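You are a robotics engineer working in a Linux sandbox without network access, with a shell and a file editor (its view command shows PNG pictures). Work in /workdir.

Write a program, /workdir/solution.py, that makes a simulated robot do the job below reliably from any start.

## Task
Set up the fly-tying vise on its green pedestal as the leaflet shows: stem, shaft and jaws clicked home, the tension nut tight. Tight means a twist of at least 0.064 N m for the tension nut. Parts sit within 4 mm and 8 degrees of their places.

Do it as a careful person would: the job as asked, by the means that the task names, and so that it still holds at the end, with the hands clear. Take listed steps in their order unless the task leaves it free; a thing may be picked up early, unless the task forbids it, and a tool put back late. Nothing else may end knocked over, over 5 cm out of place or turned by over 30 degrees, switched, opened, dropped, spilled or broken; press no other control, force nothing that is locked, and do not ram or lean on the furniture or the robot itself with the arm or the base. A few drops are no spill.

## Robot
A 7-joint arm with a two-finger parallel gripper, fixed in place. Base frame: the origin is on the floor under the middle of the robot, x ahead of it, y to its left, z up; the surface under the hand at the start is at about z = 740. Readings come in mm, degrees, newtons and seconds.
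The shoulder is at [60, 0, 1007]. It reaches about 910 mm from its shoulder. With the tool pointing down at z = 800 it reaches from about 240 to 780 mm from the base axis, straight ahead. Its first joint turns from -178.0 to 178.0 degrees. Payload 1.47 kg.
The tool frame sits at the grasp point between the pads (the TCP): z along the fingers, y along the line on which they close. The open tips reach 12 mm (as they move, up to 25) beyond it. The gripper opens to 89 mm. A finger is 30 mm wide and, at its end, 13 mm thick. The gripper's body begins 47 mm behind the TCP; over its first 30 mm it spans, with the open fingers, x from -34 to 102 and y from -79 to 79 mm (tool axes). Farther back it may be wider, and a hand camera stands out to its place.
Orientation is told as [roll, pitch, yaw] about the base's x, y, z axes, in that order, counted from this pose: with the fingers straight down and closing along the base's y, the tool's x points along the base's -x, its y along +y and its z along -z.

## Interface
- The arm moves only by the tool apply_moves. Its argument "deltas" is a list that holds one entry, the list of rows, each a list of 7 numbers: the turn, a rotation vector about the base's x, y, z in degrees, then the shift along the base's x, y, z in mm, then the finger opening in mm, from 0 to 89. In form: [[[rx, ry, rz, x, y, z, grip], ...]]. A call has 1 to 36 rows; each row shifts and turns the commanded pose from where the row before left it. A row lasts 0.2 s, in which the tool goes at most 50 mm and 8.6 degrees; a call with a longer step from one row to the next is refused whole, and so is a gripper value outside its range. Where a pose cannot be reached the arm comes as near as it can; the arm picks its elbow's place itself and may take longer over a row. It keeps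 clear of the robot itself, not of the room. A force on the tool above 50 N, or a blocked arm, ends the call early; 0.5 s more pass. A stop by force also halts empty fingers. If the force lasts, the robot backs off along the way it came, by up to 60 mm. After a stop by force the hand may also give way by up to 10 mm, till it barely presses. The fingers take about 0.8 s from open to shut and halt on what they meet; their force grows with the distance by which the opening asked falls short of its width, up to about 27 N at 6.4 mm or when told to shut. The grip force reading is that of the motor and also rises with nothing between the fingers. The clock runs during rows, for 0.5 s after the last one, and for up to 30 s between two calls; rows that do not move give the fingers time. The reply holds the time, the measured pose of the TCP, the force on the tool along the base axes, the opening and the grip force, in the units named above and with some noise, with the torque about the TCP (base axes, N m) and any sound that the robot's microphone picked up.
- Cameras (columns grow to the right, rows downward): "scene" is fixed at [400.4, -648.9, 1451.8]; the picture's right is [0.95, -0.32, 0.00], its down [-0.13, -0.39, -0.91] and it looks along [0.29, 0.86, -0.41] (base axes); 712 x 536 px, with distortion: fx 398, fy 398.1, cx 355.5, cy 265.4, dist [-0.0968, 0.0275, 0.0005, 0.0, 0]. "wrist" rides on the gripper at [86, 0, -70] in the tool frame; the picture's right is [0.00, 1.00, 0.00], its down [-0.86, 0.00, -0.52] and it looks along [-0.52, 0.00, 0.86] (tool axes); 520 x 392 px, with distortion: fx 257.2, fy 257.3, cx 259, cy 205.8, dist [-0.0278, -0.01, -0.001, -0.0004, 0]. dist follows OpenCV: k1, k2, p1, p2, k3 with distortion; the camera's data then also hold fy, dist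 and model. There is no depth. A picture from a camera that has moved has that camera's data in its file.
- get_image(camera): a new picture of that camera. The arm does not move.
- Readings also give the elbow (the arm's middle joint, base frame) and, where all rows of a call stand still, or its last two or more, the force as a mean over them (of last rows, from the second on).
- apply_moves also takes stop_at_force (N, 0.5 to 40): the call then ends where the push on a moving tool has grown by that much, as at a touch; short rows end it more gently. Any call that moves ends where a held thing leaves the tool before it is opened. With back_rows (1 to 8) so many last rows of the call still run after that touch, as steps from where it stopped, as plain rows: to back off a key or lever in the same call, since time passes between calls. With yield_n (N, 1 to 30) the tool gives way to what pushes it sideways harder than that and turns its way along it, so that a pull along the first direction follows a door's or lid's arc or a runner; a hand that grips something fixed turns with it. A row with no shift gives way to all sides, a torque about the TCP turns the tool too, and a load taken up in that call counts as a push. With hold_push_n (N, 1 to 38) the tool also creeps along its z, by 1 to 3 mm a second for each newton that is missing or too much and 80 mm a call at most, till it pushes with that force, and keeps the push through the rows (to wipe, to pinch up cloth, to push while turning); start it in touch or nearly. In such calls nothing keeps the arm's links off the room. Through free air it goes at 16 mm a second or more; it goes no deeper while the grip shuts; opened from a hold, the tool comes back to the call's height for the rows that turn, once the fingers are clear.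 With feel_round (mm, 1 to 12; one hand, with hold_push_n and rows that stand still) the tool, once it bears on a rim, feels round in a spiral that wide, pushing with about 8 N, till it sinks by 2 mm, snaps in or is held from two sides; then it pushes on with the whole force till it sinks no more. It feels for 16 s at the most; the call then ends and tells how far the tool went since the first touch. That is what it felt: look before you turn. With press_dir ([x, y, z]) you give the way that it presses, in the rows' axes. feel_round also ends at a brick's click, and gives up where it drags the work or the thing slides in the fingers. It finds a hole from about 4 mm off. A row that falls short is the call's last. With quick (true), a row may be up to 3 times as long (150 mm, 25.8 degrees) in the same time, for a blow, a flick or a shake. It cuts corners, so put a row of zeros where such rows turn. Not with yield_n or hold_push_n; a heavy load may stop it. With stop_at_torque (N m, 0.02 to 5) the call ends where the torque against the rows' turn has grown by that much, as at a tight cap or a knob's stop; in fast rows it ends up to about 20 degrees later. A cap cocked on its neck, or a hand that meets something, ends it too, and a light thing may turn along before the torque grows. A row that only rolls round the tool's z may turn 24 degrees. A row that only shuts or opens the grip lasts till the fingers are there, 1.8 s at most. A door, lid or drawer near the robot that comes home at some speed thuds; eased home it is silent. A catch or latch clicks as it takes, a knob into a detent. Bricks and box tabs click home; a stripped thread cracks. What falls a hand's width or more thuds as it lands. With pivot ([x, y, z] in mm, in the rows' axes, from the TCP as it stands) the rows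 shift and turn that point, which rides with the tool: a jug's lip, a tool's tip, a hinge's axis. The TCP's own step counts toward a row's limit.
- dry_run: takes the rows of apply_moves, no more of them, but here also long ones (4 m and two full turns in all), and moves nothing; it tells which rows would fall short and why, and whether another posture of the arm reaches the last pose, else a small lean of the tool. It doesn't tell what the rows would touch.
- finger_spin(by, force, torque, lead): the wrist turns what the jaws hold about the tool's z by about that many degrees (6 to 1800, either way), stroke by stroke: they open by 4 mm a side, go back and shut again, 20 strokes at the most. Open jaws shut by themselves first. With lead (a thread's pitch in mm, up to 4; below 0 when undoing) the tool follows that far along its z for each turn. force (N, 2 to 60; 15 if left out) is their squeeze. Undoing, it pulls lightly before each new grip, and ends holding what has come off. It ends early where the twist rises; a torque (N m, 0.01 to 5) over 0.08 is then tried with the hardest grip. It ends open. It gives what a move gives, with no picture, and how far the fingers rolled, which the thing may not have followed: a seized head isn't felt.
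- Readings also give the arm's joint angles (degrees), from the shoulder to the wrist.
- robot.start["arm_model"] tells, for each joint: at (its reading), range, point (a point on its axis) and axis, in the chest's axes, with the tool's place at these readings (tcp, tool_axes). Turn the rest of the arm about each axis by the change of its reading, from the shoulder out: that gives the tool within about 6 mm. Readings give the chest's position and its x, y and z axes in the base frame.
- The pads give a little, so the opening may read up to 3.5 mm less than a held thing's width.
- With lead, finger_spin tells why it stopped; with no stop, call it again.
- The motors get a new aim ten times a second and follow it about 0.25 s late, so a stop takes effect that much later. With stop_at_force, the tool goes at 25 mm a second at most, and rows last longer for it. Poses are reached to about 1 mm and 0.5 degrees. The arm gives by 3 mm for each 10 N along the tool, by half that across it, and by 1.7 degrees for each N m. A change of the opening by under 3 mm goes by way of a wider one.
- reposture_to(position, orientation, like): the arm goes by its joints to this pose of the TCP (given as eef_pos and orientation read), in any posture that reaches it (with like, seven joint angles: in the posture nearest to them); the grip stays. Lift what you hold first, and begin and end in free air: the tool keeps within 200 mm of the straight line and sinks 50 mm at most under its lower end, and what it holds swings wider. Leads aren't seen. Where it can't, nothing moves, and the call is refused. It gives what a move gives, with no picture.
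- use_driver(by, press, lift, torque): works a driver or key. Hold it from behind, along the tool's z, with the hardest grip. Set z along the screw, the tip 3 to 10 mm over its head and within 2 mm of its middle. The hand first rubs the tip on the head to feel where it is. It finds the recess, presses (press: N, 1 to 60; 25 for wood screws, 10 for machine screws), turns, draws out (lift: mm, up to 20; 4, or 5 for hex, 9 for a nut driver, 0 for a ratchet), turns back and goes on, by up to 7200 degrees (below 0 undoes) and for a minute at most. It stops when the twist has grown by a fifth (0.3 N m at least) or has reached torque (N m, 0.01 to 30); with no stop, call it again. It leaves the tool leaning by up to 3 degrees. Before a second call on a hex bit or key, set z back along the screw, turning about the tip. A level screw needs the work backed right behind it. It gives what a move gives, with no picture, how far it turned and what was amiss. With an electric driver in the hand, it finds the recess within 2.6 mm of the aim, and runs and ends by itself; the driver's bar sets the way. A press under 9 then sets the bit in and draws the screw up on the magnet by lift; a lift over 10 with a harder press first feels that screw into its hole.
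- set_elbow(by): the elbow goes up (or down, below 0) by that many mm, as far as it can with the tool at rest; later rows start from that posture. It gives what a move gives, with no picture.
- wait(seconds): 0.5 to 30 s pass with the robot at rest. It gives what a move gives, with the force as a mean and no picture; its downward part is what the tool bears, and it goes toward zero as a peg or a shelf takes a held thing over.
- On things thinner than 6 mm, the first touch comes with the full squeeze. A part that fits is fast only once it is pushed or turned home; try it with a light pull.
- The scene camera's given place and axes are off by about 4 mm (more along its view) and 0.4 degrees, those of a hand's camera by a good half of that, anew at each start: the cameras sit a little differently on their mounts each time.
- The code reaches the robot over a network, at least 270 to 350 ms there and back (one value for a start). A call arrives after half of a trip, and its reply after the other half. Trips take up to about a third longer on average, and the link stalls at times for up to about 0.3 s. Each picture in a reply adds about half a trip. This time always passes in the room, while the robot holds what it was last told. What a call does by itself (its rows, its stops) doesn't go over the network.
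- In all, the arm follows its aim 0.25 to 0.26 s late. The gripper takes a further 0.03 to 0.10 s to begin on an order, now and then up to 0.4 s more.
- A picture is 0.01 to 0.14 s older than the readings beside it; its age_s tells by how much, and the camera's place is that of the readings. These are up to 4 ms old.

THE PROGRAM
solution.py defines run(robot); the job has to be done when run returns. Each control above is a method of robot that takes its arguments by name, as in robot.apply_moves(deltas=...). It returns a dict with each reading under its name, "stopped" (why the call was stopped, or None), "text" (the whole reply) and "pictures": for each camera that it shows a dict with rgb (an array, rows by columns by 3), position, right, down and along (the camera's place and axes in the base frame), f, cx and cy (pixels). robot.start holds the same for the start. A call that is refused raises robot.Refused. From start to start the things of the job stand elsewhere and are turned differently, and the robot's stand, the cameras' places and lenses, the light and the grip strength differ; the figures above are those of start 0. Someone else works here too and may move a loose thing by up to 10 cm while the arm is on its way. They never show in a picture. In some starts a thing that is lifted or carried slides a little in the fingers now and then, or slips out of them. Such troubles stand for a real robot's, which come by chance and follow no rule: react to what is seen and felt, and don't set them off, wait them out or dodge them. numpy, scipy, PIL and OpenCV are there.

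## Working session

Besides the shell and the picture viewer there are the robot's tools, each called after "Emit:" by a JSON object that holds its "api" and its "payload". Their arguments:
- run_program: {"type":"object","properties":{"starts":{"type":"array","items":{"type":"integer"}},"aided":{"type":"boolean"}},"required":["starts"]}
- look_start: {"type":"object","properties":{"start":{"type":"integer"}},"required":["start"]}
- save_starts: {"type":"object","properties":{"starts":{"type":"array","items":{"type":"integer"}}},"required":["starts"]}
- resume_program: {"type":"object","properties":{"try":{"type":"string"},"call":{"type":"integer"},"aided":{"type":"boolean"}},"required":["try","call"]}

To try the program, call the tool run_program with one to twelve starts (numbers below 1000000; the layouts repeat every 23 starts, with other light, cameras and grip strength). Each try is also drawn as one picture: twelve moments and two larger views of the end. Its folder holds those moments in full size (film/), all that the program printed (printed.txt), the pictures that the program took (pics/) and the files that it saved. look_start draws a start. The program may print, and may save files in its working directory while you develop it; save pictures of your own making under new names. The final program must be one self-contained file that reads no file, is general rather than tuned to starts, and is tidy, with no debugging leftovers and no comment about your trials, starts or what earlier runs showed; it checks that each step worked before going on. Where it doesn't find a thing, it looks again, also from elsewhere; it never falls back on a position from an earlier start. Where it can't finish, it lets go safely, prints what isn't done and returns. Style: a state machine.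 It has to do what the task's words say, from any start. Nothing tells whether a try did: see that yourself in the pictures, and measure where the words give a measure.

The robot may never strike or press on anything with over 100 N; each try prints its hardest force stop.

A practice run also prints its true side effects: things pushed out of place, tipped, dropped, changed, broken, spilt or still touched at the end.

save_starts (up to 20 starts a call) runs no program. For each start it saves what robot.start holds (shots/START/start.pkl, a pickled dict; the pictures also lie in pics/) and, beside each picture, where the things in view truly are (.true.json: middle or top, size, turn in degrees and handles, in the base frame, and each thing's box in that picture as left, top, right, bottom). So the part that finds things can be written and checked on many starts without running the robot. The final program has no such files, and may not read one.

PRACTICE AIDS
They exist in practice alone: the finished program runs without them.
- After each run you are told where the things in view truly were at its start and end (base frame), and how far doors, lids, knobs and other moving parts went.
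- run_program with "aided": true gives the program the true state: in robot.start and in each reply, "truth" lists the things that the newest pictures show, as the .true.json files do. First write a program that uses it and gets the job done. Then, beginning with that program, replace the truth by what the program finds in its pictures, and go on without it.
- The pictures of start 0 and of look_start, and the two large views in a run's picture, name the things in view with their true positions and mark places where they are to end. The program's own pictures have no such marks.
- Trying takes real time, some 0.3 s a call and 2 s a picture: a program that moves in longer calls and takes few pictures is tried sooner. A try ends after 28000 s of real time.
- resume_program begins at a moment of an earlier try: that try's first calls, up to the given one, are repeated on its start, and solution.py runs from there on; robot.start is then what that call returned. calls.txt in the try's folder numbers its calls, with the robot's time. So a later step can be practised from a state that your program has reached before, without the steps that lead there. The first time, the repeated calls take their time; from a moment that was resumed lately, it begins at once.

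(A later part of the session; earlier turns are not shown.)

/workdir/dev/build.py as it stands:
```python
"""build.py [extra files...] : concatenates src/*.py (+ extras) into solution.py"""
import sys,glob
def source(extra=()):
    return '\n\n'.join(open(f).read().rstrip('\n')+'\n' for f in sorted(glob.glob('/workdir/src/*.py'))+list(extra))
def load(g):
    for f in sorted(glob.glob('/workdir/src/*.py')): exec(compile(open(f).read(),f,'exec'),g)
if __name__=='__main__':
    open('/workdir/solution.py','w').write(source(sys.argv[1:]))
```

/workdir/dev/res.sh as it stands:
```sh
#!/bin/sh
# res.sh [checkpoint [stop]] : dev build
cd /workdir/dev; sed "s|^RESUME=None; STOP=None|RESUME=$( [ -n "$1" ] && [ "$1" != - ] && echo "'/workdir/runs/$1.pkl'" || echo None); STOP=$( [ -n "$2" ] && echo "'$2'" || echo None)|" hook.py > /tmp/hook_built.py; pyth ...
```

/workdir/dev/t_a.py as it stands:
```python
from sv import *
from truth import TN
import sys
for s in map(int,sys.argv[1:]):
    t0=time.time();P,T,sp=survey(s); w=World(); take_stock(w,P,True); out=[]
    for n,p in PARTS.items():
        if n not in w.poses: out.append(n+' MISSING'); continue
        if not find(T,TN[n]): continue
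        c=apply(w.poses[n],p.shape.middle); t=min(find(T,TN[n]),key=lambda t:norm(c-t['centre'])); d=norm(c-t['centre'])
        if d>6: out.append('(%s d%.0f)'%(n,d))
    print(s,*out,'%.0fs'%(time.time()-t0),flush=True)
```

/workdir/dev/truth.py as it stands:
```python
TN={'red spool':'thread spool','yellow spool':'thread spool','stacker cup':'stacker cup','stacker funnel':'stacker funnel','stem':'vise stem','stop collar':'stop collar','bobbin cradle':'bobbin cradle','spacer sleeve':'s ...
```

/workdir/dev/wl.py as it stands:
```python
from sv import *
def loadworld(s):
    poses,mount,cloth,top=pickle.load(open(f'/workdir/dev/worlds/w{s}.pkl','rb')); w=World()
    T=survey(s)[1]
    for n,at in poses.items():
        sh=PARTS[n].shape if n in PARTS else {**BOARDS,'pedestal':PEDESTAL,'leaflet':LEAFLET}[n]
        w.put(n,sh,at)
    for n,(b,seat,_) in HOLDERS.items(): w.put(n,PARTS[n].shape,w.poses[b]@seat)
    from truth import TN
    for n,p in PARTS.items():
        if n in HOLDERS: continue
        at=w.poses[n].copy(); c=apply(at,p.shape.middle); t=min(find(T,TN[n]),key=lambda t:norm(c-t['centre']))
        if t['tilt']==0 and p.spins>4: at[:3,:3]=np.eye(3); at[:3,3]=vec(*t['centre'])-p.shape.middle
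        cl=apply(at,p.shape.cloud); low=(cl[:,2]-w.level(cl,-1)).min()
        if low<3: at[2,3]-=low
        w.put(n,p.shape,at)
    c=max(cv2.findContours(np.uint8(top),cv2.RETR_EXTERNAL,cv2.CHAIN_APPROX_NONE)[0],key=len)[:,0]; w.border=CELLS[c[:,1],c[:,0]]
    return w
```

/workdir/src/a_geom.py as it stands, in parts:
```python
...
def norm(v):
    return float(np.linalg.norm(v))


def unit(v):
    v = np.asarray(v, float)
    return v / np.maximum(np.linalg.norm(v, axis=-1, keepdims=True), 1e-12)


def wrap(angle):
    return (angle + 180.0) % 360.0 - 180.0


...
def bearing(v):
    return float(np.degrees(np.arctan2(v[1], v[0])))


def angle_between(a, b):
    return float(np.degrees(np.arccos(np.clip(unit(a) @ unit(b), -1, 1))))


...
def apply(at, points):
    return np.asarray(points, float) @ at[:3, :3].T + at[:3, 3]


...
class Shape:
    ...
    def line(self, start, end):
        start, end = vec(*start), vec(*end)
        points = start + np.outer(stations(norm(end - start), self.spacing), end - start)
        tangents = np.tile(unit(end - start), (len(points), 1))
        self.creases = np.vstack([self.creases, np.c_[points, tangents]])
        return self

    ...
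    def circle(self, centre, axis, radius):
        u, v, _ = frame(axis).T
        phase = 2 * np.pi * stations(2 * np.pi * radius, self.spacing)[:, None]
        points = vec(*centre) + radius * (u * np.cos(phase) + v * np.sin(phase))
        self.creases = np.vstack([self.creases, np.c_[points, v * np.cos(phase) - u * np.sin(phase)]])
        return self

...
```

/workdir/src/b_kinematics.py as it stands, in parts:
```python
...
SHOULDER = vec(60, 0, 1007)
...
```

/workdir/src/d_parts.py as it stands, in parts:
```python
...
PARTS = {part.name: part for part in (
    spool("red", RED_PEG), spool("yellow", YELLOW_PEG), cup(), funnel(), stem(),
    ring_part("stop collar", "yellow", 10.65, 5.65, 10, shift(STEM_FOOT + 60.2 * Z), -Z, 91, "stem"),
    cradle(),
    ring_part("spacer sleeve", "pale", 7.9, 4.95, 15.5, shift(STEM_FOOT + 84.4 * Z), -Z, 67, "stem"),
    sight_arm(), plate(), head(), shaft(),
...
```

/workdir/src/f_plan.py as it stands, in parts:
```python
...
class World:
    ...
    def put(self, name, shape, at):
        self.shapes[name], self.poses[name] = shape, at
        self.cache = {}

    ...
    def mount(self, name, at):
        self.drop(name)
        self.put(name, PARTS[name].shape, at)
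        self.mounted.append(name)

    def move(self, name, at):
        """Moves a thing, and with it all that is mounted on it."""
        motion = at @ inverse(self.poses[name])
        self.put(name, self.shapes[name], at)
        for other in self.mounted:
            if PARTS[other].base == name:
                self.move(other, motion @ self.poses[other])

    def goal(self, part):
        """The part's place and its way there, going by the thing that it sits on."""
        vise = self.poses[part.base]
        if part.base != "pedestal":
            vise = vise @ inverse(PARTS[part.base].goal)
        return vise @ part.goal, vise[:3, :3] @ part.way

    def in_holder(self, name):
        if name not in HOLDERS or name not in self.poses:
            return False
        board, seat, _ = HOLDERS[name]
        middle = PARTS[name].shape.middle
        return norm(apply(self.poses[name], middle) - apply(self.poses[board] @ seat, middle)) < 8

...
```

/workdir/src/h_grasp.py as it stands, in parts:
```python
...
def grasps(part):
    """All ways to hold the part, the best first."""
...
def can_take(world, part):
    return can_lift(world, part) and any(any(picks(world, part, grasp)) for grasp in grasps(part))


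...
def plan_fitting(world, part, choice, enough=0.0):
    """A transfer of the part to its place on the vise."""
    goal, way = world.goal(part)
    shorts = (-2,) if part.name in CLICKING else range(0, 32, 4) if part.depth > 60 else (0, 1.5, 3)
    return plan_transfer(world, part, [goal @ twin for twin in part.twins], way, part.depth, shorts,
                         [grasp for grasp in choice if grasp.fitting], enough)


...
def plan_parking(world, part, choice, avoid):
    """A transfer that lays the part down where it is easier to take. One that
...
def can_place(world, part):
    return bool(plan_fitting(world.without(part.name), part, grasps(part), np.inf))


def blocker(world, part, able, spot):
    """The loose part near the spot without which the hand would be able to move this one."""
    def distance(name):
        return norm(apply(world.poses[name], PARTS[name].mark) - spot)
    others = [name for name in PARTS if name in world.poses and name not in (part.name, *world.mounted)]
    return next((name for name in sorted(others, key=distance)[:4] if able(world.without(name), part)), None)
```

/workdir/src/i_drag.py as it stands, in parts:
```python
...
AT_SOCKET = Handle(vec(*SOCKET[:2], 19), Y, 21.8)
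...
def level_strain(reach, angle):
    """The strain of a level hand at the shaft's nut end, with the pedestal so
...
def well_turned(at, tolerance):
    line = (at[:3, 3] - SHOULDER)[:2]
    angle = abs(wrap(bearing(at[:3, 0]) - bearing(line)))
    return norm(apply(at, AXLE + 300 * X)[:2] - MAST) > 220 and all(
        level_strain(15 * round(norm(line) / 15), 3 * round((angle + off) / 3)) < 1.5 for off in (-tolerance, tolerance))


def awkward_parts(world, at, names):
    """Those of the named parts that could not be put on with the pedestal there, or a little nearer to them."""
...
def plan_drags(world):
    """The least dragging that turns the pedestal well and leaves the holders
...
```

```bash
cd /workdir/runs; sed -n 1,30p 046_start4/log.txt | cut -c1-220; awk '/^> 298/{p=1} p' 042_start4/log.txt | head -20 | cut -c1-200
```

```text
   299 wait {seconds: 0.5} t 493.2 [524.7, 205.1, 832.5] F [0.2, -0.2, 0.4] op 88.8 
> 299 choose None cpu 1
> 299 turn_pedestal stem cpu 1
 drags RRRRRRRRSSSSS park [] 8s
> 299 drag stem cpu 8
   300 apply {sum: [0.0, 0.0, 0.0], n: 1, grip: 34.6} t 502.5 [524.7, 205.1, 832.5] F [1.2, -0.5, 0.3] op 34.3 
   301 repos  t 504.8 [477.5, 225.3, 877.1] F [-1.0, 0.3, 0.3] op 34.9 
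   302 repos  t 506.1 [478.1, 223.1, 827.3] F [-0.6, 0.2, -0.1] op 34.9 
   303 apply {stop_at_force: 4, sum: [-0.0, -0.0, -40.0], n: 14, grip: 34.6} t 510.1 [478.3, 224.9, 788.1] F [-0.2, -0.6, 0.2] op 34.2 stopped in row 14: the force on the tool changed by as much as was asked; the command
! SETBACK 303 drag stem the fingers met something on their way
> 303 recover stem cpu 9
   304 wait {seconds: 0.5} t 511.4 [478.4, 224.9, 788.1] F [0.2, 0.4, 0.5] op 34.2 
   305 apply {stop_at_force: 8, sum: [-0.5, -0.1, 39.1], n: 8, grip: 34.6} t 513.8 [478.2, 224.8, 829.6] F [0.2, 0.0, -0.3] op 34.8 
> 305 choose stem cpu 9
> 305 turn_pedestal stem cpu 9
   306 repos  t 515.3 [476.2, 225.2, 878.9] F [0.5, 0.0, 0.4] op 34.8 
   307 repos  t 517.5 [475.6, 317.5, 853.0] F [-0.2, -0.2, -0.7] op 34.8 
   308 apply {sum: [0.0, 0.0, 0.0], n: 1, grip: 89.0} t 519.0 [476.1, 317.3, 853.1] F [0.5, -0.4, 0.4] op 88.8 
   310 repos  t 521.7 [482.9, 248.8, 842.0] F [-0.3, 0.6, -1.1] op 88.8 
   312 repos  t 524.6 [481.4, 278.8, 843.2] F [0.3, 0.8, 0.1] op 88.8 
   313 repos  t 526.8 [489.9, 312.4, 857.3] F [0.3, 0.3, 0.7] op 88.8 
 measure pedestal 0.27 moved [ 2.1 -0.8 -0. ] [-0.   0.   6.3]  err [ 2.4 -2.7 -0.2] 3
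 measure pedestal 0.50 moved [-0.6  1.5 -0. ] [-0.   0.   8.7]  err [-0.2 -0.4 -0.2] 3
 drags SRRRRRRRSSSSS park [] 4s
> 314 drag stem cpu 13
   315 apply {sum: [0.0, 0.0, 0.0], n: 1, grip: 30.8} t 533.3 [489.8, 312.4, 857.3] F [0.0, -0.8, 0.6] op 30.8 
   316 repos  t 535.3 [486.9, 327.6, 838.6] F [-0.3, 1.3, 0.5] op 30.8 
   317 repos  t 537.3 [493.8, 348.7, 828.6] F [0.1, 0.8, -0.2] op 30.8 
   318 apply {stop_at_force: 4, sum: [0.0, -0.0, -45.0], n: 16, grip: 30.8} t 541.3 [495.2, 347.4, 783.0] F [-0.2, -0.7, -0.8] op 30.8 
   319 apply {sum: [0.0, 0.0, 0.0], n: 1, grip: 0.0} t 542.8 [495.4, 347.5, 783.4] F [0.0, -0.6, 0.8] op 22.1 
> 298 choose stacker funnel cpu 40
> 298 turn_pedestal stem cpu 40
 drags RRRRRRRRSSSSS park [] 7s
> 298 drag stem cpu 47
   299 apply {sum: [0.0, 0.0, 0.0], n: 1, grip: 34.6} t 503.6 [524.5, 204.0, 833.6] F [0.1, 0.1, -0.1] op 34.5 
   300 repos  t 505.9 [477.2, 223.9, 876.6] F [-0.7, -0.5, 0.4] op 34.5 
   301 repos  t 507.1 [477.2, 225.2, 827.4] F [0.3, 0.3, 0.2] op 34.5 
   302 apply {stop_at_force: 4, sum: [-0.0, -0.0, -40.0], n: 14, grip: 34.6} t 510.8 [477.9, 224.7, 786.7] F [0.4, 0.9, 0.0] op 34.5 
   303 apply {stop_at_force: 2, sum: [-0.0, -0.0, -8.9], n: 13, grip: 34.6} t 514.1 [477.4, 223.1, 780.9] F [-0.2, -0.2, 0.1] op 34.6 stopped in row 12: the force on the tool changed by as much as was
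   304 apply {sum: [0.0, 0.0, 0.0], n: 1, grip: 0.0} t 515.6 [477.0, 223.2, 781.4] F [-1.1, 0.8, 1.4] op 25.4 
   305 apply {stop_at_force: 25, sum: [18.1, -1.9, 1.7], n: 7, grip: 0.0} t 517.4 [483.7, 222.6, 782.1] F [4.1, 0.2, -0.1] op 25.4 stopped in row 5: the force on the tool changed by as much as was ask
! SETBACK 305 drag stem the pedestal does not slide
> 305 recover stem cpu 47
   306 wait {seconds: 0.5} t 518.8 [483.5, 222.4, 782.1] F [5.2, 0.7, 0.1] op 25.4 
   307 apply {sum: [0.0, 0.0, 0.0], n: 1, grip: 34.4} t 520.5 [483.5, 222.3, 782.1] F [0.4, -0.7, 0.1] op 33.6 
   308 apply {stop_at_force: 8, sum: [0.2, -0.1, 59.9], n: 12, grip: 34.4} t 523.7 [479.8, 223.3, 840.2] F [-0.4, 0.3, 0.4] op 33.6 
> 308 choose stem cpu 47
> 308 turn_pedestal stem cpu 47
   309 repos  t 525.0 [477.7, 224.1, 890.4] F [-0.6, 0.0, 0.3] op 33.6 
   310 repos  t 527.1 [476.6, 316.7, 854.4] F [0.4, 0.1, -0.2] op 33.6 
```

```bash
cd /workdir/runs; python -c "
import cv2,numpy as np,glob
a=cv2.imread('046_start4/film/08_468s.png'); print(a.shape)
fs=sorted(glob.glob('046_start4/pics/*_wrist.png'),key=lambda f:int(f.split('/')[-1].split('_')[0]))
print(fs[:6])
ims=[cv2.imread(f) for f in fs[1:4]]
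cv2.imwrite('/workdir/dev/v.png',np.hstack([cv2.resize(i,(416,314)) for i in ims]))
"
```

```text
(400, 640, 3)
['046_start4/pics/339_wrist.png', '046_start4/pics/351_wrist.png', '046_start4/pics/354_wrist.png', '046_start4/pics/357_wrist.png', '046_start4/pics/369_wrist.png', '046_start4/pics/371_wrist.png']
```

View /workdir/dev/v.png

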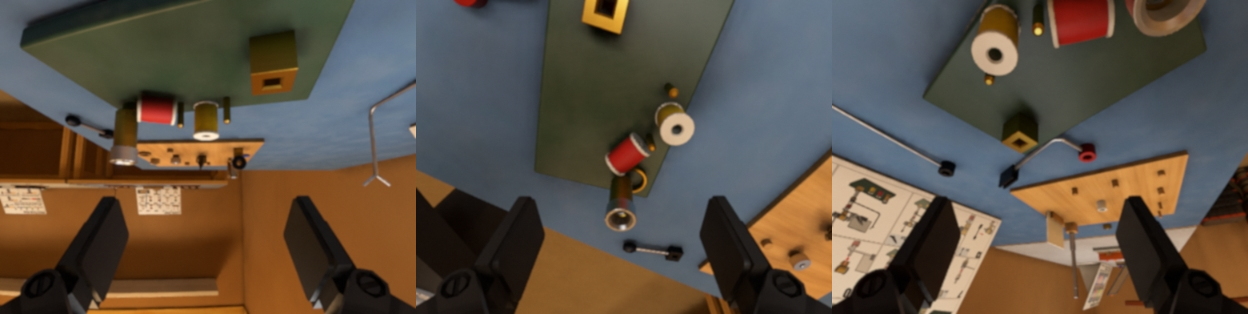

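```bash
cd /workdir/dev; ./res.sh >/dev/null; head -20 sv.py; cat > t_sim.py <<'E'
from wl import *
import sys
def desc(T):
    tool=T.at@T.grasp.tool; return 'g%.1f c%.1f l%.0f/%.0f%s'%(T.grasp.cost,T.cost,angle_between(tool[:3,2],-Z),angle_between((T.goal@T.grasp.tool)[:3,2],-Z),' s%d'%T.short if T.short else '')
def park(w,n,avoid,out):
    t=time.time();T=plan_parking(w,PARTS[n],grasps(PARTS[n]),avoid); out.append('PARK %s %s %.0fs'%(n,desc(T) if T else 'FAIL',time.time()-t))
    if T: w.put(n,PARTS[n].shape,T.goal)
def sim(w,s):
    out=[]; t0=time.time()
    for n,p in PARTS.items():
        if n=='stem':
            t=time.time(); steps,block=plan_drags(w)
            at=steps[-1][1] if steps else w.poses['pedestal']; line=at[:3,3]-SHOULDER
            out.append('DRAG %s ->r%.0f a%.0f %s %.0fs'%(''.join('S' if h is AT_SOCKET else 'R' for h,_ in steps),norm(line[:2]),wrap(bearing(at[:3,0])-bearing(line)),'' if well_turned(at,6) else 'NOT WELL',time.time()-t))
            for b in block: park(w,b,[w.poses['pedestal']]+[a for _,a in steps],out)
            w.move('pedestal',at)
            for b in list(awkward_parts(w,w.poses['pedestal'],[m for m in PARTS if not w.in_holder(m)])): park(w,b,[w.poses['pedestal']],out)
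        t=time.time(); T=plan_fitting(w,p,grasps(p))
        if not T and not can_take(w,p):
            b=blocker(w,p,can_take,apply(w.poses[n],p.mark)); out.append('blocker %s %.0fs'%(b,time.time()-t))
            if b: park(w,b,[w.poses['pedestal']],out); T=plan_fitting(w,p,grasps(p))
        if not T and not can_place(w,p):
            b=blocker(w,p,can_place,w.goal(p)[0][:3,3]); out.append('pblocker %s %.0fs'%(b,time.time()-t))
            if b: park(w,b,[w.poses['pedestal']],out); T=plan_fitting(w,p,grasps(p))
        for k in range(2):
            if not T:
                park(w,n,[w.poses['pedestal']],out); T=plan_fitting(w,p,grasps(p))
        if not T or T.cost>2.2 or time.time()-t>8: out.append('%s %s %.0fs'%(n,desc(T) if T else 'FAIL',time.time()-t))
        w.mount(n,w.goal(p)[0])
    print(s,'%.0fs'%(time.time()-t0),' | '.join(out),flush=True)
if __name__=='__main__':
    for s in map(int,sys.argv[1:]): sim(loadworld(s),s)
E
export OMP_NUM_THREADS=1; (python t_sim.py 0 2 4 6 8 10 12 14 16 18 20 22 > /tmp/s0.txt 2>&1 &) ; python t_sim.py 1 3 5 7 9 11 13 15 17 19 21 > /tmp/s1.txt 2>&1; sleep 20; cat /tmp/s0.txt /tmp/s1.txt
```

```text
import build; build.load(globals())
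import pickle,glob,time
def survey(s):
    out,T,sp=pickle.load(open(sorted(glob.glob(f'/workdir/runs/*_start{s}/survey.pkl'))[-1],'rb'))
    import json
    for f in glob.glob(f'/workdir/shots/{s}/**/*.true.json',recursive=True):
        j=json.load(open(f)); j=j if isinstance(j,list) else j.get('things',j)
        for t in j:
            if not any(u['name']==t['name'] and norm(vec(*u['centre'])-t['centre'])<15 for u in T): T.append(t)
    mount=CAMERA_MOUNT.copy()
    return [Picture(a,b,mount,c) for a,b,c in out],T,sp
def find(T,n): return [t for t in T if t['name']==n]
def mosaic(P,at,w,h,s,power=6):
    u,v=np.meshgrid(np.arange(int(w*s))/s-w/2,h/2-np.arange(int(h*s))/s); Xw=apply(at,np.stack([u,v,0*u],-1)); acc=0;W=1e-30
    for p in P:
        uv,d=p.project(Xw); wt=p.shows(Xw)*(300/np.linalg.norm(Xw-p.eye,axis=2))**power
        acc=acc+cv2.remap(p.rgb,uv.astype(np.float32),None,cv2.INTER_CUBIC)*wt[...,None]; W=W+wt
    return (acc/W[...,None]).astype(np.uint8)[:,:,::-1].copy()
0 20s DRAG SSSSSSSSSSSSSSSSSS ->r594 a150  7s | spacer sleeve g2.0 c2.2 l16/90 2s
2 21s yellow spool g0.4 c0.7 l17/17 9s | DRAG RRRRRRSSSSSSS ->r399 a-80  3s
4 7s DRAG SSSSSSSSSS ->r448 a84  2s | PARK washer g0.3 c1.1 l5/5 0s
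6 10s DRAG  ->r549 a-101  1s
8 9s DRAG SSSSSSSSSS ->r444 a87  2s | spacer sleeve g2.0 c2.3 l12/90 2s
10 7s DRAG  ->r379 a92  1s
12 5s DRAG SS ->r417 a81  1s | PARK washer g0.0 c0.4 l0/0 0s
14 34s DRAG RRRRRRRSSSSSSS ->r470 a90  16s | PARK washer FAIL 2s | blocker None 4s | PARK washer FAIL 2s | PARK washer FAIL 2s | washer FAIL 8s
16 15s DRAG  ->r446 a-80  2s | PARK washer FAIL 1s | blocker None 2s | PARK washer FAIL 1s | PARK washer FAIL 1s | washer FAIL 5s
18 10s DRAG SSSS ->r609 a173 NOT WELL 1s
20 27s yellow spool g0.4 c0.7 l17/17 9s | DRAG RRRRSSSSSSSSSS ->r394 a-77  3s
22 10s DRAG SSSSSSSSS ->r487 a-135  2s | PARK crank g0.0 c0.1 l1/0 0s
1 19s DRAG SSSSSS ->r589 a-151  10s
3 8s DRAG S ->r557 a-148  1s
5 10s DRAG SS ->r592 a110  1s | PARK washer g0.0 c0.2 l0/0 0s
7 9s DRAG SSSSSSSS ->r421 a-129  1s | PARK washer g0.1 c0.5 l19/5 s2 0s
9 70s blocker stem 20s | PARK stem g0.8 c1.0 l25/66 s7 38s | red spool g0.7 c0.9 l33/33 62s | DRAG  ->r442 a95  1s
11 10s DRAG SSS ->r438 a-87  5s
13 26s DRAG  ->r482 a-91  11s
15 7s DRAG  ->r525 a-89  2s | PARK washer g0.3 c0.7 l5/5 0s
17 9s DRAG SS ->r568 a-146  1s
19 8s DRAG  ->r408 a80  1s | PARK washer g0.3 c0.5 l5/5 1s
21 7s DRAG SSSSSS ->r534 a142  3s
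```

```bash
cd /workdir; cat src/d_parts.py src/e_arm.py
```

```text
# ---------------------------------------------------------------------------
# The kit. Places on the vise are given in the pedestal's frame: its origin is
# on the table under its middle, x runs to the socket's end, and the pegs are
# on the side of -y.
# ---------------------------------------------------------------------------

TABLE = 740.0
BOARD_SIDE, BOARD_TOP = 250.0, 8.0
PEDESTAL_SIZE = vec(170, 110, 16)
SOCKET = vec(50, 18, 37.6)
RED_PEG, YELLOW_PEG, RING = vec(-22, -33.7, 16), vec(18, -33.7, 16), vec(-62.4, -31.8, 16)
STEM_FOOT = vec(50, 18, 16)
AXLE = STEM_FOOT + (0, 0, 164)
LEVEL = frame(X, Z)
CUP_HEIGHT, CUP_BORE = 32, 7.4


@dataclass
class Pinch:
    """A way to hold a part: the pads close along across, on the stretch from
    start to end, and the hand likes to come along approach."""
    start: tuple
    end: tuple
    across: np.ndarray
    width: float
    approach: np.ndarray
    cost: float = 0.0
    least: float = 5.0          # how much of the stretch the pads must cover


@dataclass(eq=False)
class Part:
    name: str
    colour: str                 # what shows at its mark
    shape: Shape
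    goal: np.ndarray            # its pose on the vise
    way: np.ndarray             # the direction in which it goes on
    depth: float                # its travel from first touch to home
    pinches: list
    spins: int = 1              # how many turns about its z leave it the same
    flip: np.ndarray = None     # the half turn that leaves it the same
    base: str = "pedestal"      # the thing that sets its place
    spare: float = None         # if set, it goes on with the hand on its axis and the tips so far from its face

    @cached_property
    def mark(self):
        """The place by which it is looked for."""
        return self.shape.bounds[0].mean(0) if self.shape.radius > 30 else self.shape.middle

    @cached_property
    def twins(self):
        """The turns that leave it the same."""
        spun = [turn(Z, 360 * k / self.spins) for k in range(self.spins)]
        return spun if self.flip is None else spun + [self.flip @ twin for twin in spun]

    @cached_property
    def ups(self):
        """For each way in which it can rest on a level surface, its axis that points up."""
        shape = self.shape
        weight = np.average(shape.bounds.mean(1), 0, np.prod(np.ptp(shape.bounds, axis=1), 1))
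        hull, found = ConvexHull(shape.cloud), [Z]
        for corners, plane in zip(shape.cloud[hull.simplices], hull.equations):
            if np.linalg.lstsq((corners - weight).T, plane[:3], rcond=None)[0].min() > -1e-6 and all(
                    angle_between(twin[:3, :3] @ up, -plane[:3]) > 15 for up in found for twin in self.twins):
                found.append(-plane[:3])
        return found


def slab(shape, x0, x1, width, z0, z1, **options):
    return shape.box(((x0 + x1) / 2, 0, (z0 + z1) / 2), (x1 - x0, width, z1 - z0), **options)


def upright(radius, bore, height):
    return Shape().tube((0, 0, 0), (0, 0, height), radius, bore)


def round_pinch(radius, low, high):
    return Pinch((0, 0, low), (0, 0, high), Y, 2 * radius, -Z, 0, min(0.4 * (high - low) - 1, 7))


def hub_pinches(radius, height, across):
    return [Pinch((0, 0, 0), (0, 0, height), heading(across + angle), 2 * radius, -Z, abs(angle) / 60)
            for angle in (0, 22, -22, 45, -45)]


def ring_part(name, colour, radius, bore, height, goal, way, depth, base, spare=None):
    return Part(name, colour, upright(radius, bore, height), goal, way, depth, [round_pinch(radius, 0, height)],
                12, turn(X, 180, (0, 0, height / 2)), base, spare)


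def spool(colour, peg):
    shape = Shape().tube((0, 0, 27), (0, 0, 29), 10.8, 3.2).tube((0, 0, 0), (0, 0, 2), 10.8, 3.2)
    shape.rod((0, 0, 2), (0, 0, 27), 10)
    return Part(colour + " spool", colour, shape, shift(peg), -Z, 20, [round_pinch(10.3, 0, 29)], 12, turn(X, 180, (0, 0, 14.5)))


def cup():
    shape = Shape().rod((0, 0, 0), CUP_HEIGHT * Z, 9.3, rims="se").circle(CUP_HEIGHT * Z, Z, CUP_BORE)
    return Part("stacker cup", "yellow", shape, shift(RING), -Z, 7.5, [round_pinch(9.3, 10, CUP_HEIGHT)], 12)


def funnel():
    shape = Shape().rod((0, 0, 24), (0, 0, 36), 10.7, rims="se").circle((0, 0, 36), Z, 8.8)
    shape.rod((0, 0, 0), (0, 0, 24), 6.95, rims="s")
    return Part("stacker funnel", "pale", shape, shift(RING + 8 * Z), -Z, 24, [round_pinch(10.7, 24, 36)], 12)


def stem():
    shape = Shape(2).box((0, 0, 10), (8.6, 8.6, 20)).rod((0, 0, 20), (0, 0, 60.2), 6.3, rims="se")
    shape.rod((0, 0, 60.2), (0, 0, 135.1), 4.66, rims="e")
    shape.spacing = 1
    shape.box((0, 0, 143.1), (6.4, 6.4, 16))
    pinches = [Pinch((0, 0, 110), (0, 0, 135), heading(a), 9.3, -Z, 0.1 * (a > 0), 12) for a in range(0, 90, 10)]
    return Part("stem", "any", shape, shift(STEM_FOOT), -Z, 20, pinches, 4)


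def cradle():
    shape = upright(9.8, 5.2, 13.2)
    shape.spacing = 3
    shape.rod((-9.8, 0, 7.7), (-132, 0, 7.7), 2.1).rod((-142, 0, 17), (-142, 0, 81), 2.1)
    shape.rod((-132, 0, 7.7), (-142, 0, 17), 2.1, edges=False)
    for side in (-1, 1):
        shape.rod((-142, 0, 81), (-142, 14 * side, 92), 1.8)
    pinches = hub_pinches(9.8, 13.2, 90) + [Pinch((-142, 0, 60), (-142, 0, 85), X, 4.2, -Z, 2, 12),
                                            Pinch((-60, 0, 7.7), (-35, 0, 7.7), Y, 4.2, -Z, 2, 12),
                                            Pinch((-55, 0, 7.7), (-30, 0, 7.7), Z, 4.2, Y, 1, 12)]
    return Part("bobbin cradle", "black", shape, shift(STEM_FOOT + 70.2 * Z), -Z, 81, pinches, base="stem")


def sight_arm():
    shape = upright(9.85, 5.5, 13.4)
    shape.spacing = 2
    shape.rod((0, 9.85, 6.7), (0, 36, 6.7), 2.4).rod((-10, 45.4, 6.7), (-81.8, 45.4, 6.7), 2.4)
    shape.rod((0, 36, 6.7), (-10, 45.4, 6.7), 2.4, edges=False).box((-99.4, 45.4, 11.8), (35, 10.6, 20.4))
    for side in (-1.85, 1.85):
        shape.line((-81.8, 45.4 + side, 22), (-116.9, 45.4 + side, 22))
    pinches = hub_pinches(9.85, 13.4, 0) + [Pinch((-108, 45.4, 13), (-84, 45.4, 13), Y, 10.6, -Z, 1.5, 12),
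                                            Pinch((-108, 45.4, 12), (-84, 45.4, 12), Z, 20.4, Y, 2, 12)]
    return Part("sight arm", "red", shape, shift(STEM_FOOT + 99.9 * Z), -Z, 51, pinches, base="stem")


def plate():
    shape = Shape(3).box((0, 0, 31.3), (84.5, 2.4, 62.6))
    pinches = [Pinch((0, 0, 40), (0, 0, 62.6), Y, 2.4, -Z, 0, 12)]
    return Part("sight plate", "pale", shape, shift(STEM_FOOT + (-99.4, 45.4, 107.7)), -Z, 14.2, pinches, 2,
                turn(X, 180, (0, 0, 31.3)), "sight arm")


def head():
    shape = Shape().rod((-15.6, 0, 0), (-11, 0, 0), 12.8, rims="se").circle((-15.6, 0, 0), X, 4.5)
    shape.rod((-11, 0, 0), (13.7, 0, 0), 10.85, rims="se").circle((13.7, 0, 0), X, 5.3)
    slab(shape, -8.4, 8.4, 16.8, -29, -9.5)
    pinches = [Pinch((-1, 0, -9), (-1, 0, 9), X, 29.3, -Z, 0.2, 12), Pinch((1, 0, 0), (13.7, 0, 0), Y, 21.7, -Z, 0, 12)]
    return Part("head", "any", shape, shift(AXLE), -Z, 16, pinches, base="stem")


def shaft():
    shape = slab(Shape(), -33.5, -18.9, 14.7, -37.7, -23.1).square((-33.5, 0, -30.4), X, 9)
    slab(shape, -18.9, -10.5, 9, -37.7, 7.2)
    shape.rod((-9.7, 0, 0), (0, 0, 0), 7.7, rims="se").rod((0, 0, 0), (34, 0, 0), 3.9, rims="e")
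    slab(shape, 34, 43.4, 5.6, -2.8, 2.8).rod((43.4, 0, 0), (51.5, 0, 0), 2.3)
    pinches = [Pinch((-22, 0, -27), (-6, 0, 0), Y, 15.2, -Z, 0, 15),
               Pinch((-33, 0, -30.4), (-20, 0, -30.4), Z, 14.6, Y, 0.5, 10)]
    pinches += [Pinch((-9.7, 0, 0), (0, 0, 0), rotation(X * roll) @ Y, 15.4, rotation(X * roll) @ -Z,
                      0.3 + abs(roll) / 60, 5) for roll in (12, -12, 22, -22, 32, -32)]
    return Part("shaft", "any", shape, shift(AXLE - 15.6 * X), X, 51.5, pinches, base="head")


def crank():
    shape = Shape().box((0, 0, 0), (17.8, 17.8, 9.4)).square((0, 0, 4.7), Z, 7.4).square((0, 0, -4.7), Z, 7.4)
    shape.rod((8.9, 0, 0), (50.4, 0, 0), 2.3).rod((50.4, 0, 0), (55.9, 0, 0), 3.3, 6.3)
    shape.rod((55.9, 0, 0), (62, 0, 0), 6.3).rod((62, 0, 0), (68.1, 0, 0), 6.3, 3.3)
    pinches = [Pinch((0, 0, -4.7), (0, 0, 4.7), Y, 17.8, -Z, 0, 3.5),
               Pinch((53, 0, 0), (65, 0, 0), Y, 12.6, -Z, 2.5, 8)]
    return Part("crank", "black", shape, pose(AXLE + 22.6 * X, LEVEL), -X, 18, pinches, 1, turn(X, 180), "head")


def jaw():
    shape = slab(slab(Shape(), -5.9, 0, 10.6, -5.3, 5.3), 0, 14, 7.5, -3.75, 3.75)
    shape.rod((-4, 0, 0), (-26.4, 0, 15.2), 5.85, rims="e").rod((-26.4, 0, 15.2), (-45.8, 0, 28.4), 4.5, 0.7, edges=False)
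    shape.rod((-19, -10, 9), (-1, -10.5, -2), 1.7, edges=False)
    up = vec(0.563, 0, 0.827)
    for i, j in ((1, 1), (1, -1), (-1, 1), (-1, -1)):
        shape.line(vec(-26.4, 0, 15.2) + 4.45 * i * Y + 4.25 * j * up, vec(-45.8, 0, 28.4) + i * Y + 1.2 * j * up)
    pinches = [Pinch((-8, -3.1, 1), (-27, -3.1, 13), Y, 17.9, -Z, 0, 21),
               Pinch((-10, 0, 4.1), (-26, 0, 15), up, 11.7, Y, 0.5, 12)]
    return Part("jaws", "black", shape, shift(AXLE + (-49.1, 0, -30.4)), X, 14, pinches, base="shaft")


PARTS = {part.name: part for part in (
    spool("red", RED_PEG), spool("yellow", YELLOW_PEG), cup(), funnel(), stem(),
    ring_part("stop collar", "yellow", 10.65, 5.65, 10, shift(STEM_FOOT + 60.2 * Z), -Z, 91, "stem"),
    cradle(),
    ring_part("spacer sleeve", "pale", 7.9, 4.95, 15.5, shift(STEM_FOOT + 84.4 * Z), -Z, 67, "stem"),
    sight_arm(), plate(), head(), shaft(),
    ring_part("washer", "blue", 9.8, 4.2, 4, pose(AXLE + 13.7 * X, LEVEL), -X, 22, "head", 1.2),
    crank(),
    ring_part("tension nut", "pale", 10.65, 3.8, 10, pose(AXLE + 28.6 * X, LEVEL), -X, 7.3, "head", 3),
    jaw())}


def pedestal_shape():
    length, width, height = PEDESTAL_SIZE
    shape = Shape(1.5).box((0, 0, height / 2), PEDESTAL_SIZE, edges=False)
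    shape.box((*SOCKET[:2], (height + SOCKET[2]) / 2), (21.8, 21.8, SOCKET[2] - height)).square(SOCKET, Z, 10.7)
    for peg in (RED_PEG, YELLOW_PEG):
        shape.rod(peg, peg + 17.7 * Z, 2.85, rims="s").rod(peg + 17.7 * Z, peg + 19.5 * Z, 2.85, 1.4, edges=False)
    shape.tube(RING, RING + 7 * Z, 12.8, 10)
    shape.spacing = 5
    return shape.loop([(a * (length / 2 - 1), b * (width / 2 - 1), height - 1)
                       for a, b in ((1, 1), (1, -1), (-1, -1), (-1, 1))])


def board_shape(pegs, blocks):
    """A board with its top at z = 0: pegs as x, y, radius, height, blocks as x, y, size."""
    half = BOARD_SIDE / 2
    shape = Shape(6).loop([(half, half, 0), (half, -half, 0), (-half, -half, 0), (-half, half, 0)])
    shape.cloud = shape.creases[:, :3]
    shape.spacing = 2
    for x, y, radius, height in pegs:
        shape.rod((x, y, 0), (x, y, height), radius, rims="e")
    for x, y, size in blocks:
        shape.box((x, y, size[2] / 2), size)
    return shape


PEDESTAL = pedestal_shape()
BOARDS = {
    "stem board": board_shape([(95.5, 25, 4.5, 11.5), (95.5, -35, 4.5, 11.5), (95.5, -94.5, 4.5, 9),
                               (34, -94.5, 4.5, 12), (-36, -95.5, 2.6, 13), (-90.5, -95.5, 2.6, 13)],
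                              [(-95, 94.5, (23.5, 23.5, 20.5)), (-20.5, 104.6, (62, 12, 10))]),
    "head board": board_shape([(-90.5, -39.5, 6, 8.5), (59.5, -30, 6, 9), (60, 25, 4, 7), (-61, -98, 12.6, 6),
                               (9.7, -96.5, 11.2, 11), (-36.3, -39.6, 6, 8)],
                              [(-20.5, 14.6, (18.8, 18, 17.5)), (49.2, 84.6, (10, 25, 33)), (7, 84.6, (14, 25, 9))]),
}
# The boards' holders: where a part sits in one, and how far it is drawn out before it can be lifted.
HOLDERS = {"stem": ("stem board", shift(-95, 94.5, 0), 0), "sight plate": ("stem board", shift(-20.5, 104.6, 0), 0),
           "head": ("head board", shift(-87, 84.5, 29), 0), "shaft": ("head board", shift(33, 84.8, 37.6), 0),
           "tension nut": ("head board", shift(-36.6, -40, 8.5), 0), "jaws": ("head board", shift(-34.3, 14.5, 8.3), 19)}


def leaflet_shape():
    """The leaflet on its stand, from the middle of its lower edge; it leans back along y."""
    shape = Shape(10)
    shape.box((0, 1, 148.5), (420, 2, 297), at=turn(X, -30))
    shape.cloud = np.array([(x, s / 2, s * 0.866) for x in range(-210, 211, 12) for s in range(0, 301, 12)], float)
    return shape


LEAFLET = leaflet_shape()
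CLICKING = ("stem", "shaft", "jaws")
CUP, CRADLE, SIGHT_ARM, PLATE, NUT = "stacker cup", "bobbin cradle", "sight arm", "sight plate", "tension nut"
# Where the parts that swing about the stem are taken to turn them: the finger tips' place and the width there.
TILLERS = {CRADLE: (vec(-142, 0, 75), 31.6), SIGHT_ARM: (vec(-99.4, 45.4, 11), 10.6), PLATE: (vec(0, 0, 48), 2.4)}
# ---------------------------------------------------------------------------
# The robot's controls.
# ---------------------------------------------------------------------------

CREEP = 1.3     # how far a gentle push goes in one row


class Setback(Exception):
    """A step that did not work out and may be tried again."""


class NoWay(Setback):
    """A move that could not begin."""


def floats(values):
    return [float(value) for value in values]


class Arm:
    def __init__(self, robot):
        self.robot = robot
        self.mount = CAMERA_MOUNT.copy()
        self.grip = min(WIDE_OPEN, robot.start["opening"])
        self.clicks = 0     # the catches that were heard to take, and not to let go again
        self.note(robot.start)

    def note(self, reply, aim=None, trust=0.0):
        """Takes in a reply. The tool's pose is a blend of the joint angles, the
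        pose reading and, as far as it is trusted, the pose that was asked for."""
        self.stopped = reply["stopped"] or ""
        self.joints = vec(*reply["joint angles"])
        self.opening = reply["opening"]
        self.clicks += reply["text"].count("snap") - reply["text"].count("pop")
        axes = Rotation.from_euler("xyz", reply["orientation"], degrees=True).as_matrix() @ TOOL_DOWN
        self.tool = blend(forward(self.joints)[0], pose(reply["eef_pos"], axes), 0.2)
        self.aim = self.tool if aim is None or self.stopped else aim
        if gap(self.tool, self.aim)[0] < 1.5:
            self.tool = blend(self.tool, self.aim, trust)
        if "left the tool" in self.stopped:
            raise Setback("it slipped out of the fingers")

    def rows(self, row, count, **options):
        return self.robot.apply_moves(deltas=[[floats([*row, self.grip])] * int(count)], **options)

    def jump(self, joints):
        """Goes to a posture by the joints."""
        aim = forward(joints)[0]
        angles = Rotation.from_matrix(aim[:3, :3] @ TOOL_DOWN).as_euler("xyz", degrees=True)
        try:
            reply = self.robot.reposture_to(position=floats(aim[:3, 3]), orientation=floats(angles),
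                                            like=floats(joints))
        except self.robot.Refused as refusal:
            raise NoWay(f"the arm refused a move ({refusal})")
        self.note(reply, aim, 0.7)
        if self.stopped:
            raise Setback(f"a move was stopped ({self.stopped})")
        if np.abs(forward(self.joints)[1] - forward(joints)[1]).max() > 40:
            raise Setback("the arm took another posture")

    def move(self, target, step, force):
        """Goes straight to a pose in rows of that length. Tells whether it got
        there without meeting that force."""
        distance, twist = gap(self.aim, target)
        count = min(36, int(max(distance / step, twist / 2)) + 1)
        row = np.r_[rotvec(target @ inverse(self.aim)), target[:3, 3] - self.aim[:3, 3]] / count
        self.note(self.rows(row, count, stop_at_force=force), target, 0.3)
        return not self.stopped

    def push(self, way, force, length, **options):
        """Creeps along way for about that length, with no more than that force."""
        count = np.clip(length / CREEP + 3, 4, 36)
        self.note(self.rows(np.zeros(6), count, press_dir=floats(way), hold_push_n=force, **options))

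    def spin(self, angle, torque):
        """Screws on what is between the fingers. Tells whether it got that tight."""
        self.note(self.robot.finger_spin(by=angle, force=15, torque=torque, lead=1))
        self.grip = min(self.opening, WIDE_OPEN)
        return "torque asked for" in self.stopped

    def fingers(self, opening):
        opening = float(np.clip(opening, 0, WIDE_OPEN))
        if abs(opening - self.grip) > 0.5:
            self.grip = opening
            self.note(self.rows(np.zeros(6), 1), self.aim, 0.3)

    def rest(self):
        self.note(self.robot.wait(seconds=0.5))

    def look(self):
        shot = self.robot.get_image(camera="wrist")["pictures"]["wrist"]
        return Picture(shot, self.tool, self.mount, self.opening)
```

```bash
cd /workdir; cat src/b_kinematics.py; cat > /tmp/a.py <<'E'
from wl import *
for s in range(23):
    w=loadworld(s); o=[]
    for n,p in PARTS.items():
        c=apply(w.poses[n],p.shape.middle); r=norm((c-SHOULDER)[:2])
        if r>700: o.append('%s r%.0f z%.0f'%(n,r,c[2]))
    print(s,o)
for reach in range(375,660,15):
    print(reach,''.join('#' if level_strain(reach,a)<1.5 else '+' if level_strain(reach,a)<2.5 else '.' for a in range(60,198,3)))
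E
cd dev; OMP_NUM_THREADS=1 PYTHONPATH=. python /tmp/a.py
```

```text
# ---------------------------------------------------------------------------
# The arm's kinematics and the hand's shape.
# ---------------------------------------------------------------------------

SHOULDER = vec(60, 0, 1007)
UPPER_ARM, FOREARM = vec(52.5, 0, 293), vec(-77.5, 0, 342.6)
WRIST_TO_FLANGE, FLANGE_TO_TCP = vec(-76, 0, 97), vec(0, 0, 149.8)
TOOL_TWIST = np.diag([-1.0, -1, 1])
TOOL_DOWN = np.diag([-1.0, 1, -1])
JOINT_LOW = vec(-170, -110, -170, 3, -170, -90, -170)
JOINT_HIGH = vec(170, 112, 170, 165, 170, 170, 170)
CAMERA_MOUNT = pose((85.5, 0, -70.3), rotation((-24.368, -24.367, 87.587)))
STRIDE = vec(70, 50, 70, 50, 60, 50, 90)
WIDE_OPEN = 89.0


def about(axis, angles):
    """Rotation matrices about y or z, one for each angle."""
    cos, sin = np.cos(np.radians(angles)), np.sin(np.radians(angles))
    result = np.zeros(np.shape(angles) + (3, 3))
    i, j, k = (2, 0, 1) if axis == "y" else (0, 1, 2)
    result[..., i, i] = result[..., j, j] = cos
    result[..., j, i], result[..., i, j], result[..., k, k] = sin, -sin, 1
    return result


def forward(joints):
    """The tool's pose and the places of shoulder, elbow, wrist and flange."""
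    q = np.moveaxis(np.asarray(joints, float), -1, 0)
    upper = about("z", q[0]) @ about("y", q[1]) @ about("z", q[2])
    fore = upper @ about("y", q[3])
    hand = fore @ about("z", q[4]) @ about("y", q[5])
    elbow = SHOULDER + upper @ UPPER_ARM
    wrist = elbow + fore @ FOREARM
    flange = wrist + hand @ WRIST_TO_FLANGE
    tool = np.zeros(q.shape[1:] + (4, 4))
    tool[..., :3, :3] = hand @ about("z", q[6]) @ TOOL_TWIST
    tool[..., :3, 3], tool[..., 3, 3] = flange + hand @ FLANGE_TO_TCP, 1
    return tool, np.stack([SHOULDER + 0 * elbow, elbow, wrist, flange], -2)


def triad(first, second):
    side = unit(np.cross(first, second))
    return np.stack([first, side, np.cross(first, side)], -1)


def postures(tool, rolls=np.arange(-168.0, 169, 2)):
    """The joint angles that reach the pose, for each angle of the last joint."""
    hand = tool[:3, :3] @ TOOL_TWIST @ about("z", -rolls)
    reach = tool[:3, 3] - hand @ (WRIST_TO_FLANGE + FLANGE_TO_TCP) - SHOULDER
    a, b = norm(UPPER_ARM), norm(FOREARM)
    bend = ((reach ** 2).sum(1) - a * a - b * b) / (2 * a * b)
    q4 = angle_between(UPPER_ARM, FOREARM) + np.degrees(np.arccos(np.clip(bend, -1, 1)))
    elbow = about("y", q4)
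    line, own_line = unit(reach), unit(UPPER_ARM + elbow @ FOREARM)
    cos = (own_line * elbow[:, :, 2]).sum(1)
    sin = np.sqrt(1 - cos ** 2)
    lean = (hand[:, :, 1] * line).sum(1)
    u = unit(hand[:, :, 1] - lean[:, None] * line)
    swivel = -cos * lean / np.maximum(sin * np.sqrt(1 - lean ** 2), 1e-9)
    keep = np.tile((np.abs(bend) < 0.985) & (np.abs(swivel) < 1), 2)
    if not keep.any():
        return np.zeros((0, 7))
    aside = np.cross(line, u) * np.sqrt(np.maximum(1 - swivel ** 2, 0))[:, None]
    fore = np.vstack([cos[:, None] * line + sin[:, None] * (swivel[:, None] * u + s * aside) for s in (1, -1)])[keep]
    index = np.tile(np.arange(len(rolls)), 2)[keep]
    upper = triad(line[index], fore) @ triad(own_line[index], elbow[index, :, 2]).transpose(0, 2, 1)
    rest = (upper @ elbow[index]).transpose(0, 2, 1) @ hand[index]
    q = np.degrees(np.c_[np.arctan2(upper[:, 1, 2], upper[:, 0, 2]), np.arccos(np.clip(upper[:, 2, 2], -1, 1)),
                         np.arctan2(upper[:, 2, 1], -upper[:, 2, 0]), np.radians(q4[index]),
                         np.arctan2(-rest[:, 0, 1], rest[:, 1, 1]), np.arctan2(-rest[:, 2, 0], rest[:, 2, 2]),
                         np.radians(rolls[index])])
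    q = np.vstack([q, wrap(q * vec(1, -1, 1, 1, 1, 1, 1) + vec(180, 0, 180, 0, 0, 0, 0))])
    return q[((q > JOINT_LOW) & (q < JOINT_HIGH)).all(1)]


def strain(joints):
    """How awkward postures are: elbow out to the side, joints near their ends."""
    places = forward(joints)[1]
    line = unit(places[..., 2, :] - SHOULDER)
    out = places[..., 1, :] - SHOULDER
    out = unit(out - line * (out * line).sum(-1, keepdims=True))
    swivel = np.degrees(np.arccos(np.clip((out * unit(Z - line * line[..., 2:])).sum(-1), -1, 1)))
    room = np.minimum(joints - JOINT_LOW, JOINT_HIGH - joints)
    return ((swivel / 45) ** 2 + (np.maximum(0, 1 - room / 25) ** 2).sum(-1) + (joints[..., 2] / 90) ** 2
            + (joints[..., 4] / 130) ** 2 + (np.maximum(0, 60 - joints[..., 3]) / 20) ** 2)


def stages(stops):
    """Postures along the straight lines between the stops, in strides that the
    arm takes without choosing another posture; a wrist bent far back needs short ones."""
    found = []
    for first, second in zip(stops, stops[1:]):
        line = np.linspace(first, second, 101)[1:]
        efforts = np.tile(np.abs(second - first) / STRIDE, (100, 1))
        efforts[line[:, 5] < -20, 5] *= 3.3
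        total = efforts.max(1).cumsum() / 100
        count = int(total[-1]) + 1
        found += [*line[np.searchsorted(total, total[-1] * np.arange(1, count) / count)], second]
    return found


def tip_reach(opening):
    """How far the finger tips stand beyond the TCP."""
    return np.sqrt(55 ** 2 - ((opening - 19) / 2) ** 2) - 29.8


def finger_tips(tool, opening):
    """The corners of the pads' ends."""
    return apply(tool, [(x, y * opening / 2, tip_reach(opening)) for x in (-15, 15) for y in (-1, 1)])


def hand_boxes(opening):
    """The hand as boxes in the tool frame: rows of low and high corners. The
    first four are the pads and their backs."""
    tip, half = tip_reach(opening), opening / 2
    fingers = [(-15, half, tip - 38, 15, half + 6, tip), (-15, half + 6, tip - 45, 15, half + 13, tip - 8),
               (-15, half, -50, 15, half + 27, tip - 38)]
    mirrored = [(x0, -y1, z0, x1, -y0, z1) for x0, y0, z0, x1, y1, z1 in fingers]
    body = [(-15, -84, -90, 15, 84, -45), (-37, -52, -150, 37, 52, -47), (-52, -35, -125, -30, 35, -80),
            (30, -18, -110, 114, 18, -62)]
    return np.array(fingers[:2] + mirrored[:2] + [fingers[2], mirrored[2]] + body, float).reshape(-1, 2, 3)


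def box_distances(boxes, points):
    """Signed distances, boxes by points."""
    outside = np.maximum(boxes[:, None, 0] - points, points - boxes[:, None, 1])
    return np.linalg.norm(np.maximum(outside, 0), axis=2) + np.minimum(outside.max(2), 0)


def box_corners(boxes):
    choice = np.array([(i, j, k) for i in (0, 1) for j in (0, 1) for k in (0, 1)])
    return boxes[:, choice, np.arange(3)]Traceback (most recent call last):
  File "/tmp/a.py", line 1, in <module>
    from wl import *
  File "/workdir/dev/wl.py", line 1, in <module>
    from sv import *
  File "/workdir/dev/sv.py", line 1, in <module>
    import build; build.load(globals())
                  ~~~~~~~~~~^^^^^^^^^^^
  File "/workdir/dev/build.py", line 6, in load
    for f in sorted(glob.glob('/workdir/src/*.py')): exec(compile(open(f).read(),f,'exec'),g)
                                                     ~~~~^^^^^^^^^^^^^^^^^^^^^^^^^^^^^^^^^^^^
  File "/workdir/src/a_geom.py", line 9, in <module>
    import cv2
ModuleNotFoundError: No module named 'cv2'
```

```bash
cd /workdir/dev; cp /tmp/a.py t_a.py; OMP_NUM_THREADS=1 python t_a.py
```

```text
0 ['red spool r757 z754', 'stem r729 z824']
1 []
2 []
3 ['stop collar r713 z745', 'crank r717 z751']
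4 ['stacker funnel r724 z758', 'bobbin cradle r700 z784', 'shaft r757 z771', 'washer r731 z750']
5 ['spacer sleeve r779 z748', 'shaft r713 z771']
6 ['bobbin cradle r722 z784', 'sight arm r785 z751']
7 ['stacker cup r734 z756']
8 []
9 ['red spool r815 z754', 'stem r730 z824', 'stop collar r813 z745', 'crank r716 z750']
10 []
11 []
12 ['shaft r733 z771', 'crank r701 z754']
13 ['red spool r714 z754', 'yellow spool r751 z754', 'head r711 z769', 'shaft r771 z771']
14 ['head r745 z769', 'shaft r792 z771', 'washer r758 z750']
15 ['stem r717 z824', 'sight arm r758 z751', 'head r703 z769', 'shaft r734 z771', 'washer r728 z742']
16 ['stacker cup r760 z756', 'head r706 z769', 'shaft r777 z771', 'washer r843 z742']
17 ['yellow spool r794 z754', 'stem r720 z824']
18 ['bobbin cradle r787 z784']
19 ['stop collar r713 z745', 'bobbin cradle r722 z784']
20 []
21 []
22 ['stacker cup r714 z764', 'stem r726 z824', 'sight plate r704 z779', 'shaft r735 z771']
375 ############################+.................
390 .############################.................
405 ..###########################+................
420 ...##########################+................
435 ....#########################+................
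450 ....#########################++...............
465 .....#######################+##...............
480 ......#########################...............
495 .......#########################..............
510 .......#########################..............
525 ........#########################.............
540 .........########################.............
555 .........#########################...........#
570 ..........#############.###########.........+#
585 ..........##########################......++##
600 ...........#########################++...++###
615 ............#########################++..+####
630 ............##########################+++#####
645 .............##########################++#####
```

```bash
cd /workdir/dev; cat > top.py <<'E'
from wl import *
def top(w,c,half=200,S=420,tag=''):
    im=np.full((S,S,3),255,np.uint8); k=S/(2*half)
    def px(p): return np.c_[S/2+k*(p[:,0]-c[0]),S/2-k*(p[:,1]-c[1])]
    for u in px(w.border): cv2.circle(im,tuple(int(x) for x in u),1,(200,200,200),-1)
    for n in w.poses:
        cl=apply(w.poses[n],w.shapes[n].cloud); col=(0,0,200) if n in PARTS else (150,120,0)
        for u in px(cl): cv2.circle(im,tuple(int(x) for x in u),0,col,-1)
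        if n in PARTS: cv2.putText(im,n[:10],tuple(int(x) for x in px(cl.mean(0)[None])[0]+8),0,.4,(0,0,0),1)
    d=unit((SHOULDER-c)*(1,1,0)); a,b=px(np.array([c+30*d,c+90*d])).astype(int); cv2.arrowedLine(im,tuple(map(int,a)),tuple(map(int,b)),(0,160,0),1)
    cv2.putText(im,tag,(3,14),0,.5,(0,0,0),1)
    return im
if __name__=='__main__':
    ims=[]
    for s,n in ((14,'washer'),(16,'washer'),(9,'red spool')):
        w=loadworld(s); ims.append(top(w,apply(w.poses[n],PARTS[n].shape.middle),tag=str(s)))
    cv2.imwrite('v.png',np.hstack(ims))
E
OMP_NUM_THREADS=1 python top.py
```

```text
(no output)
```

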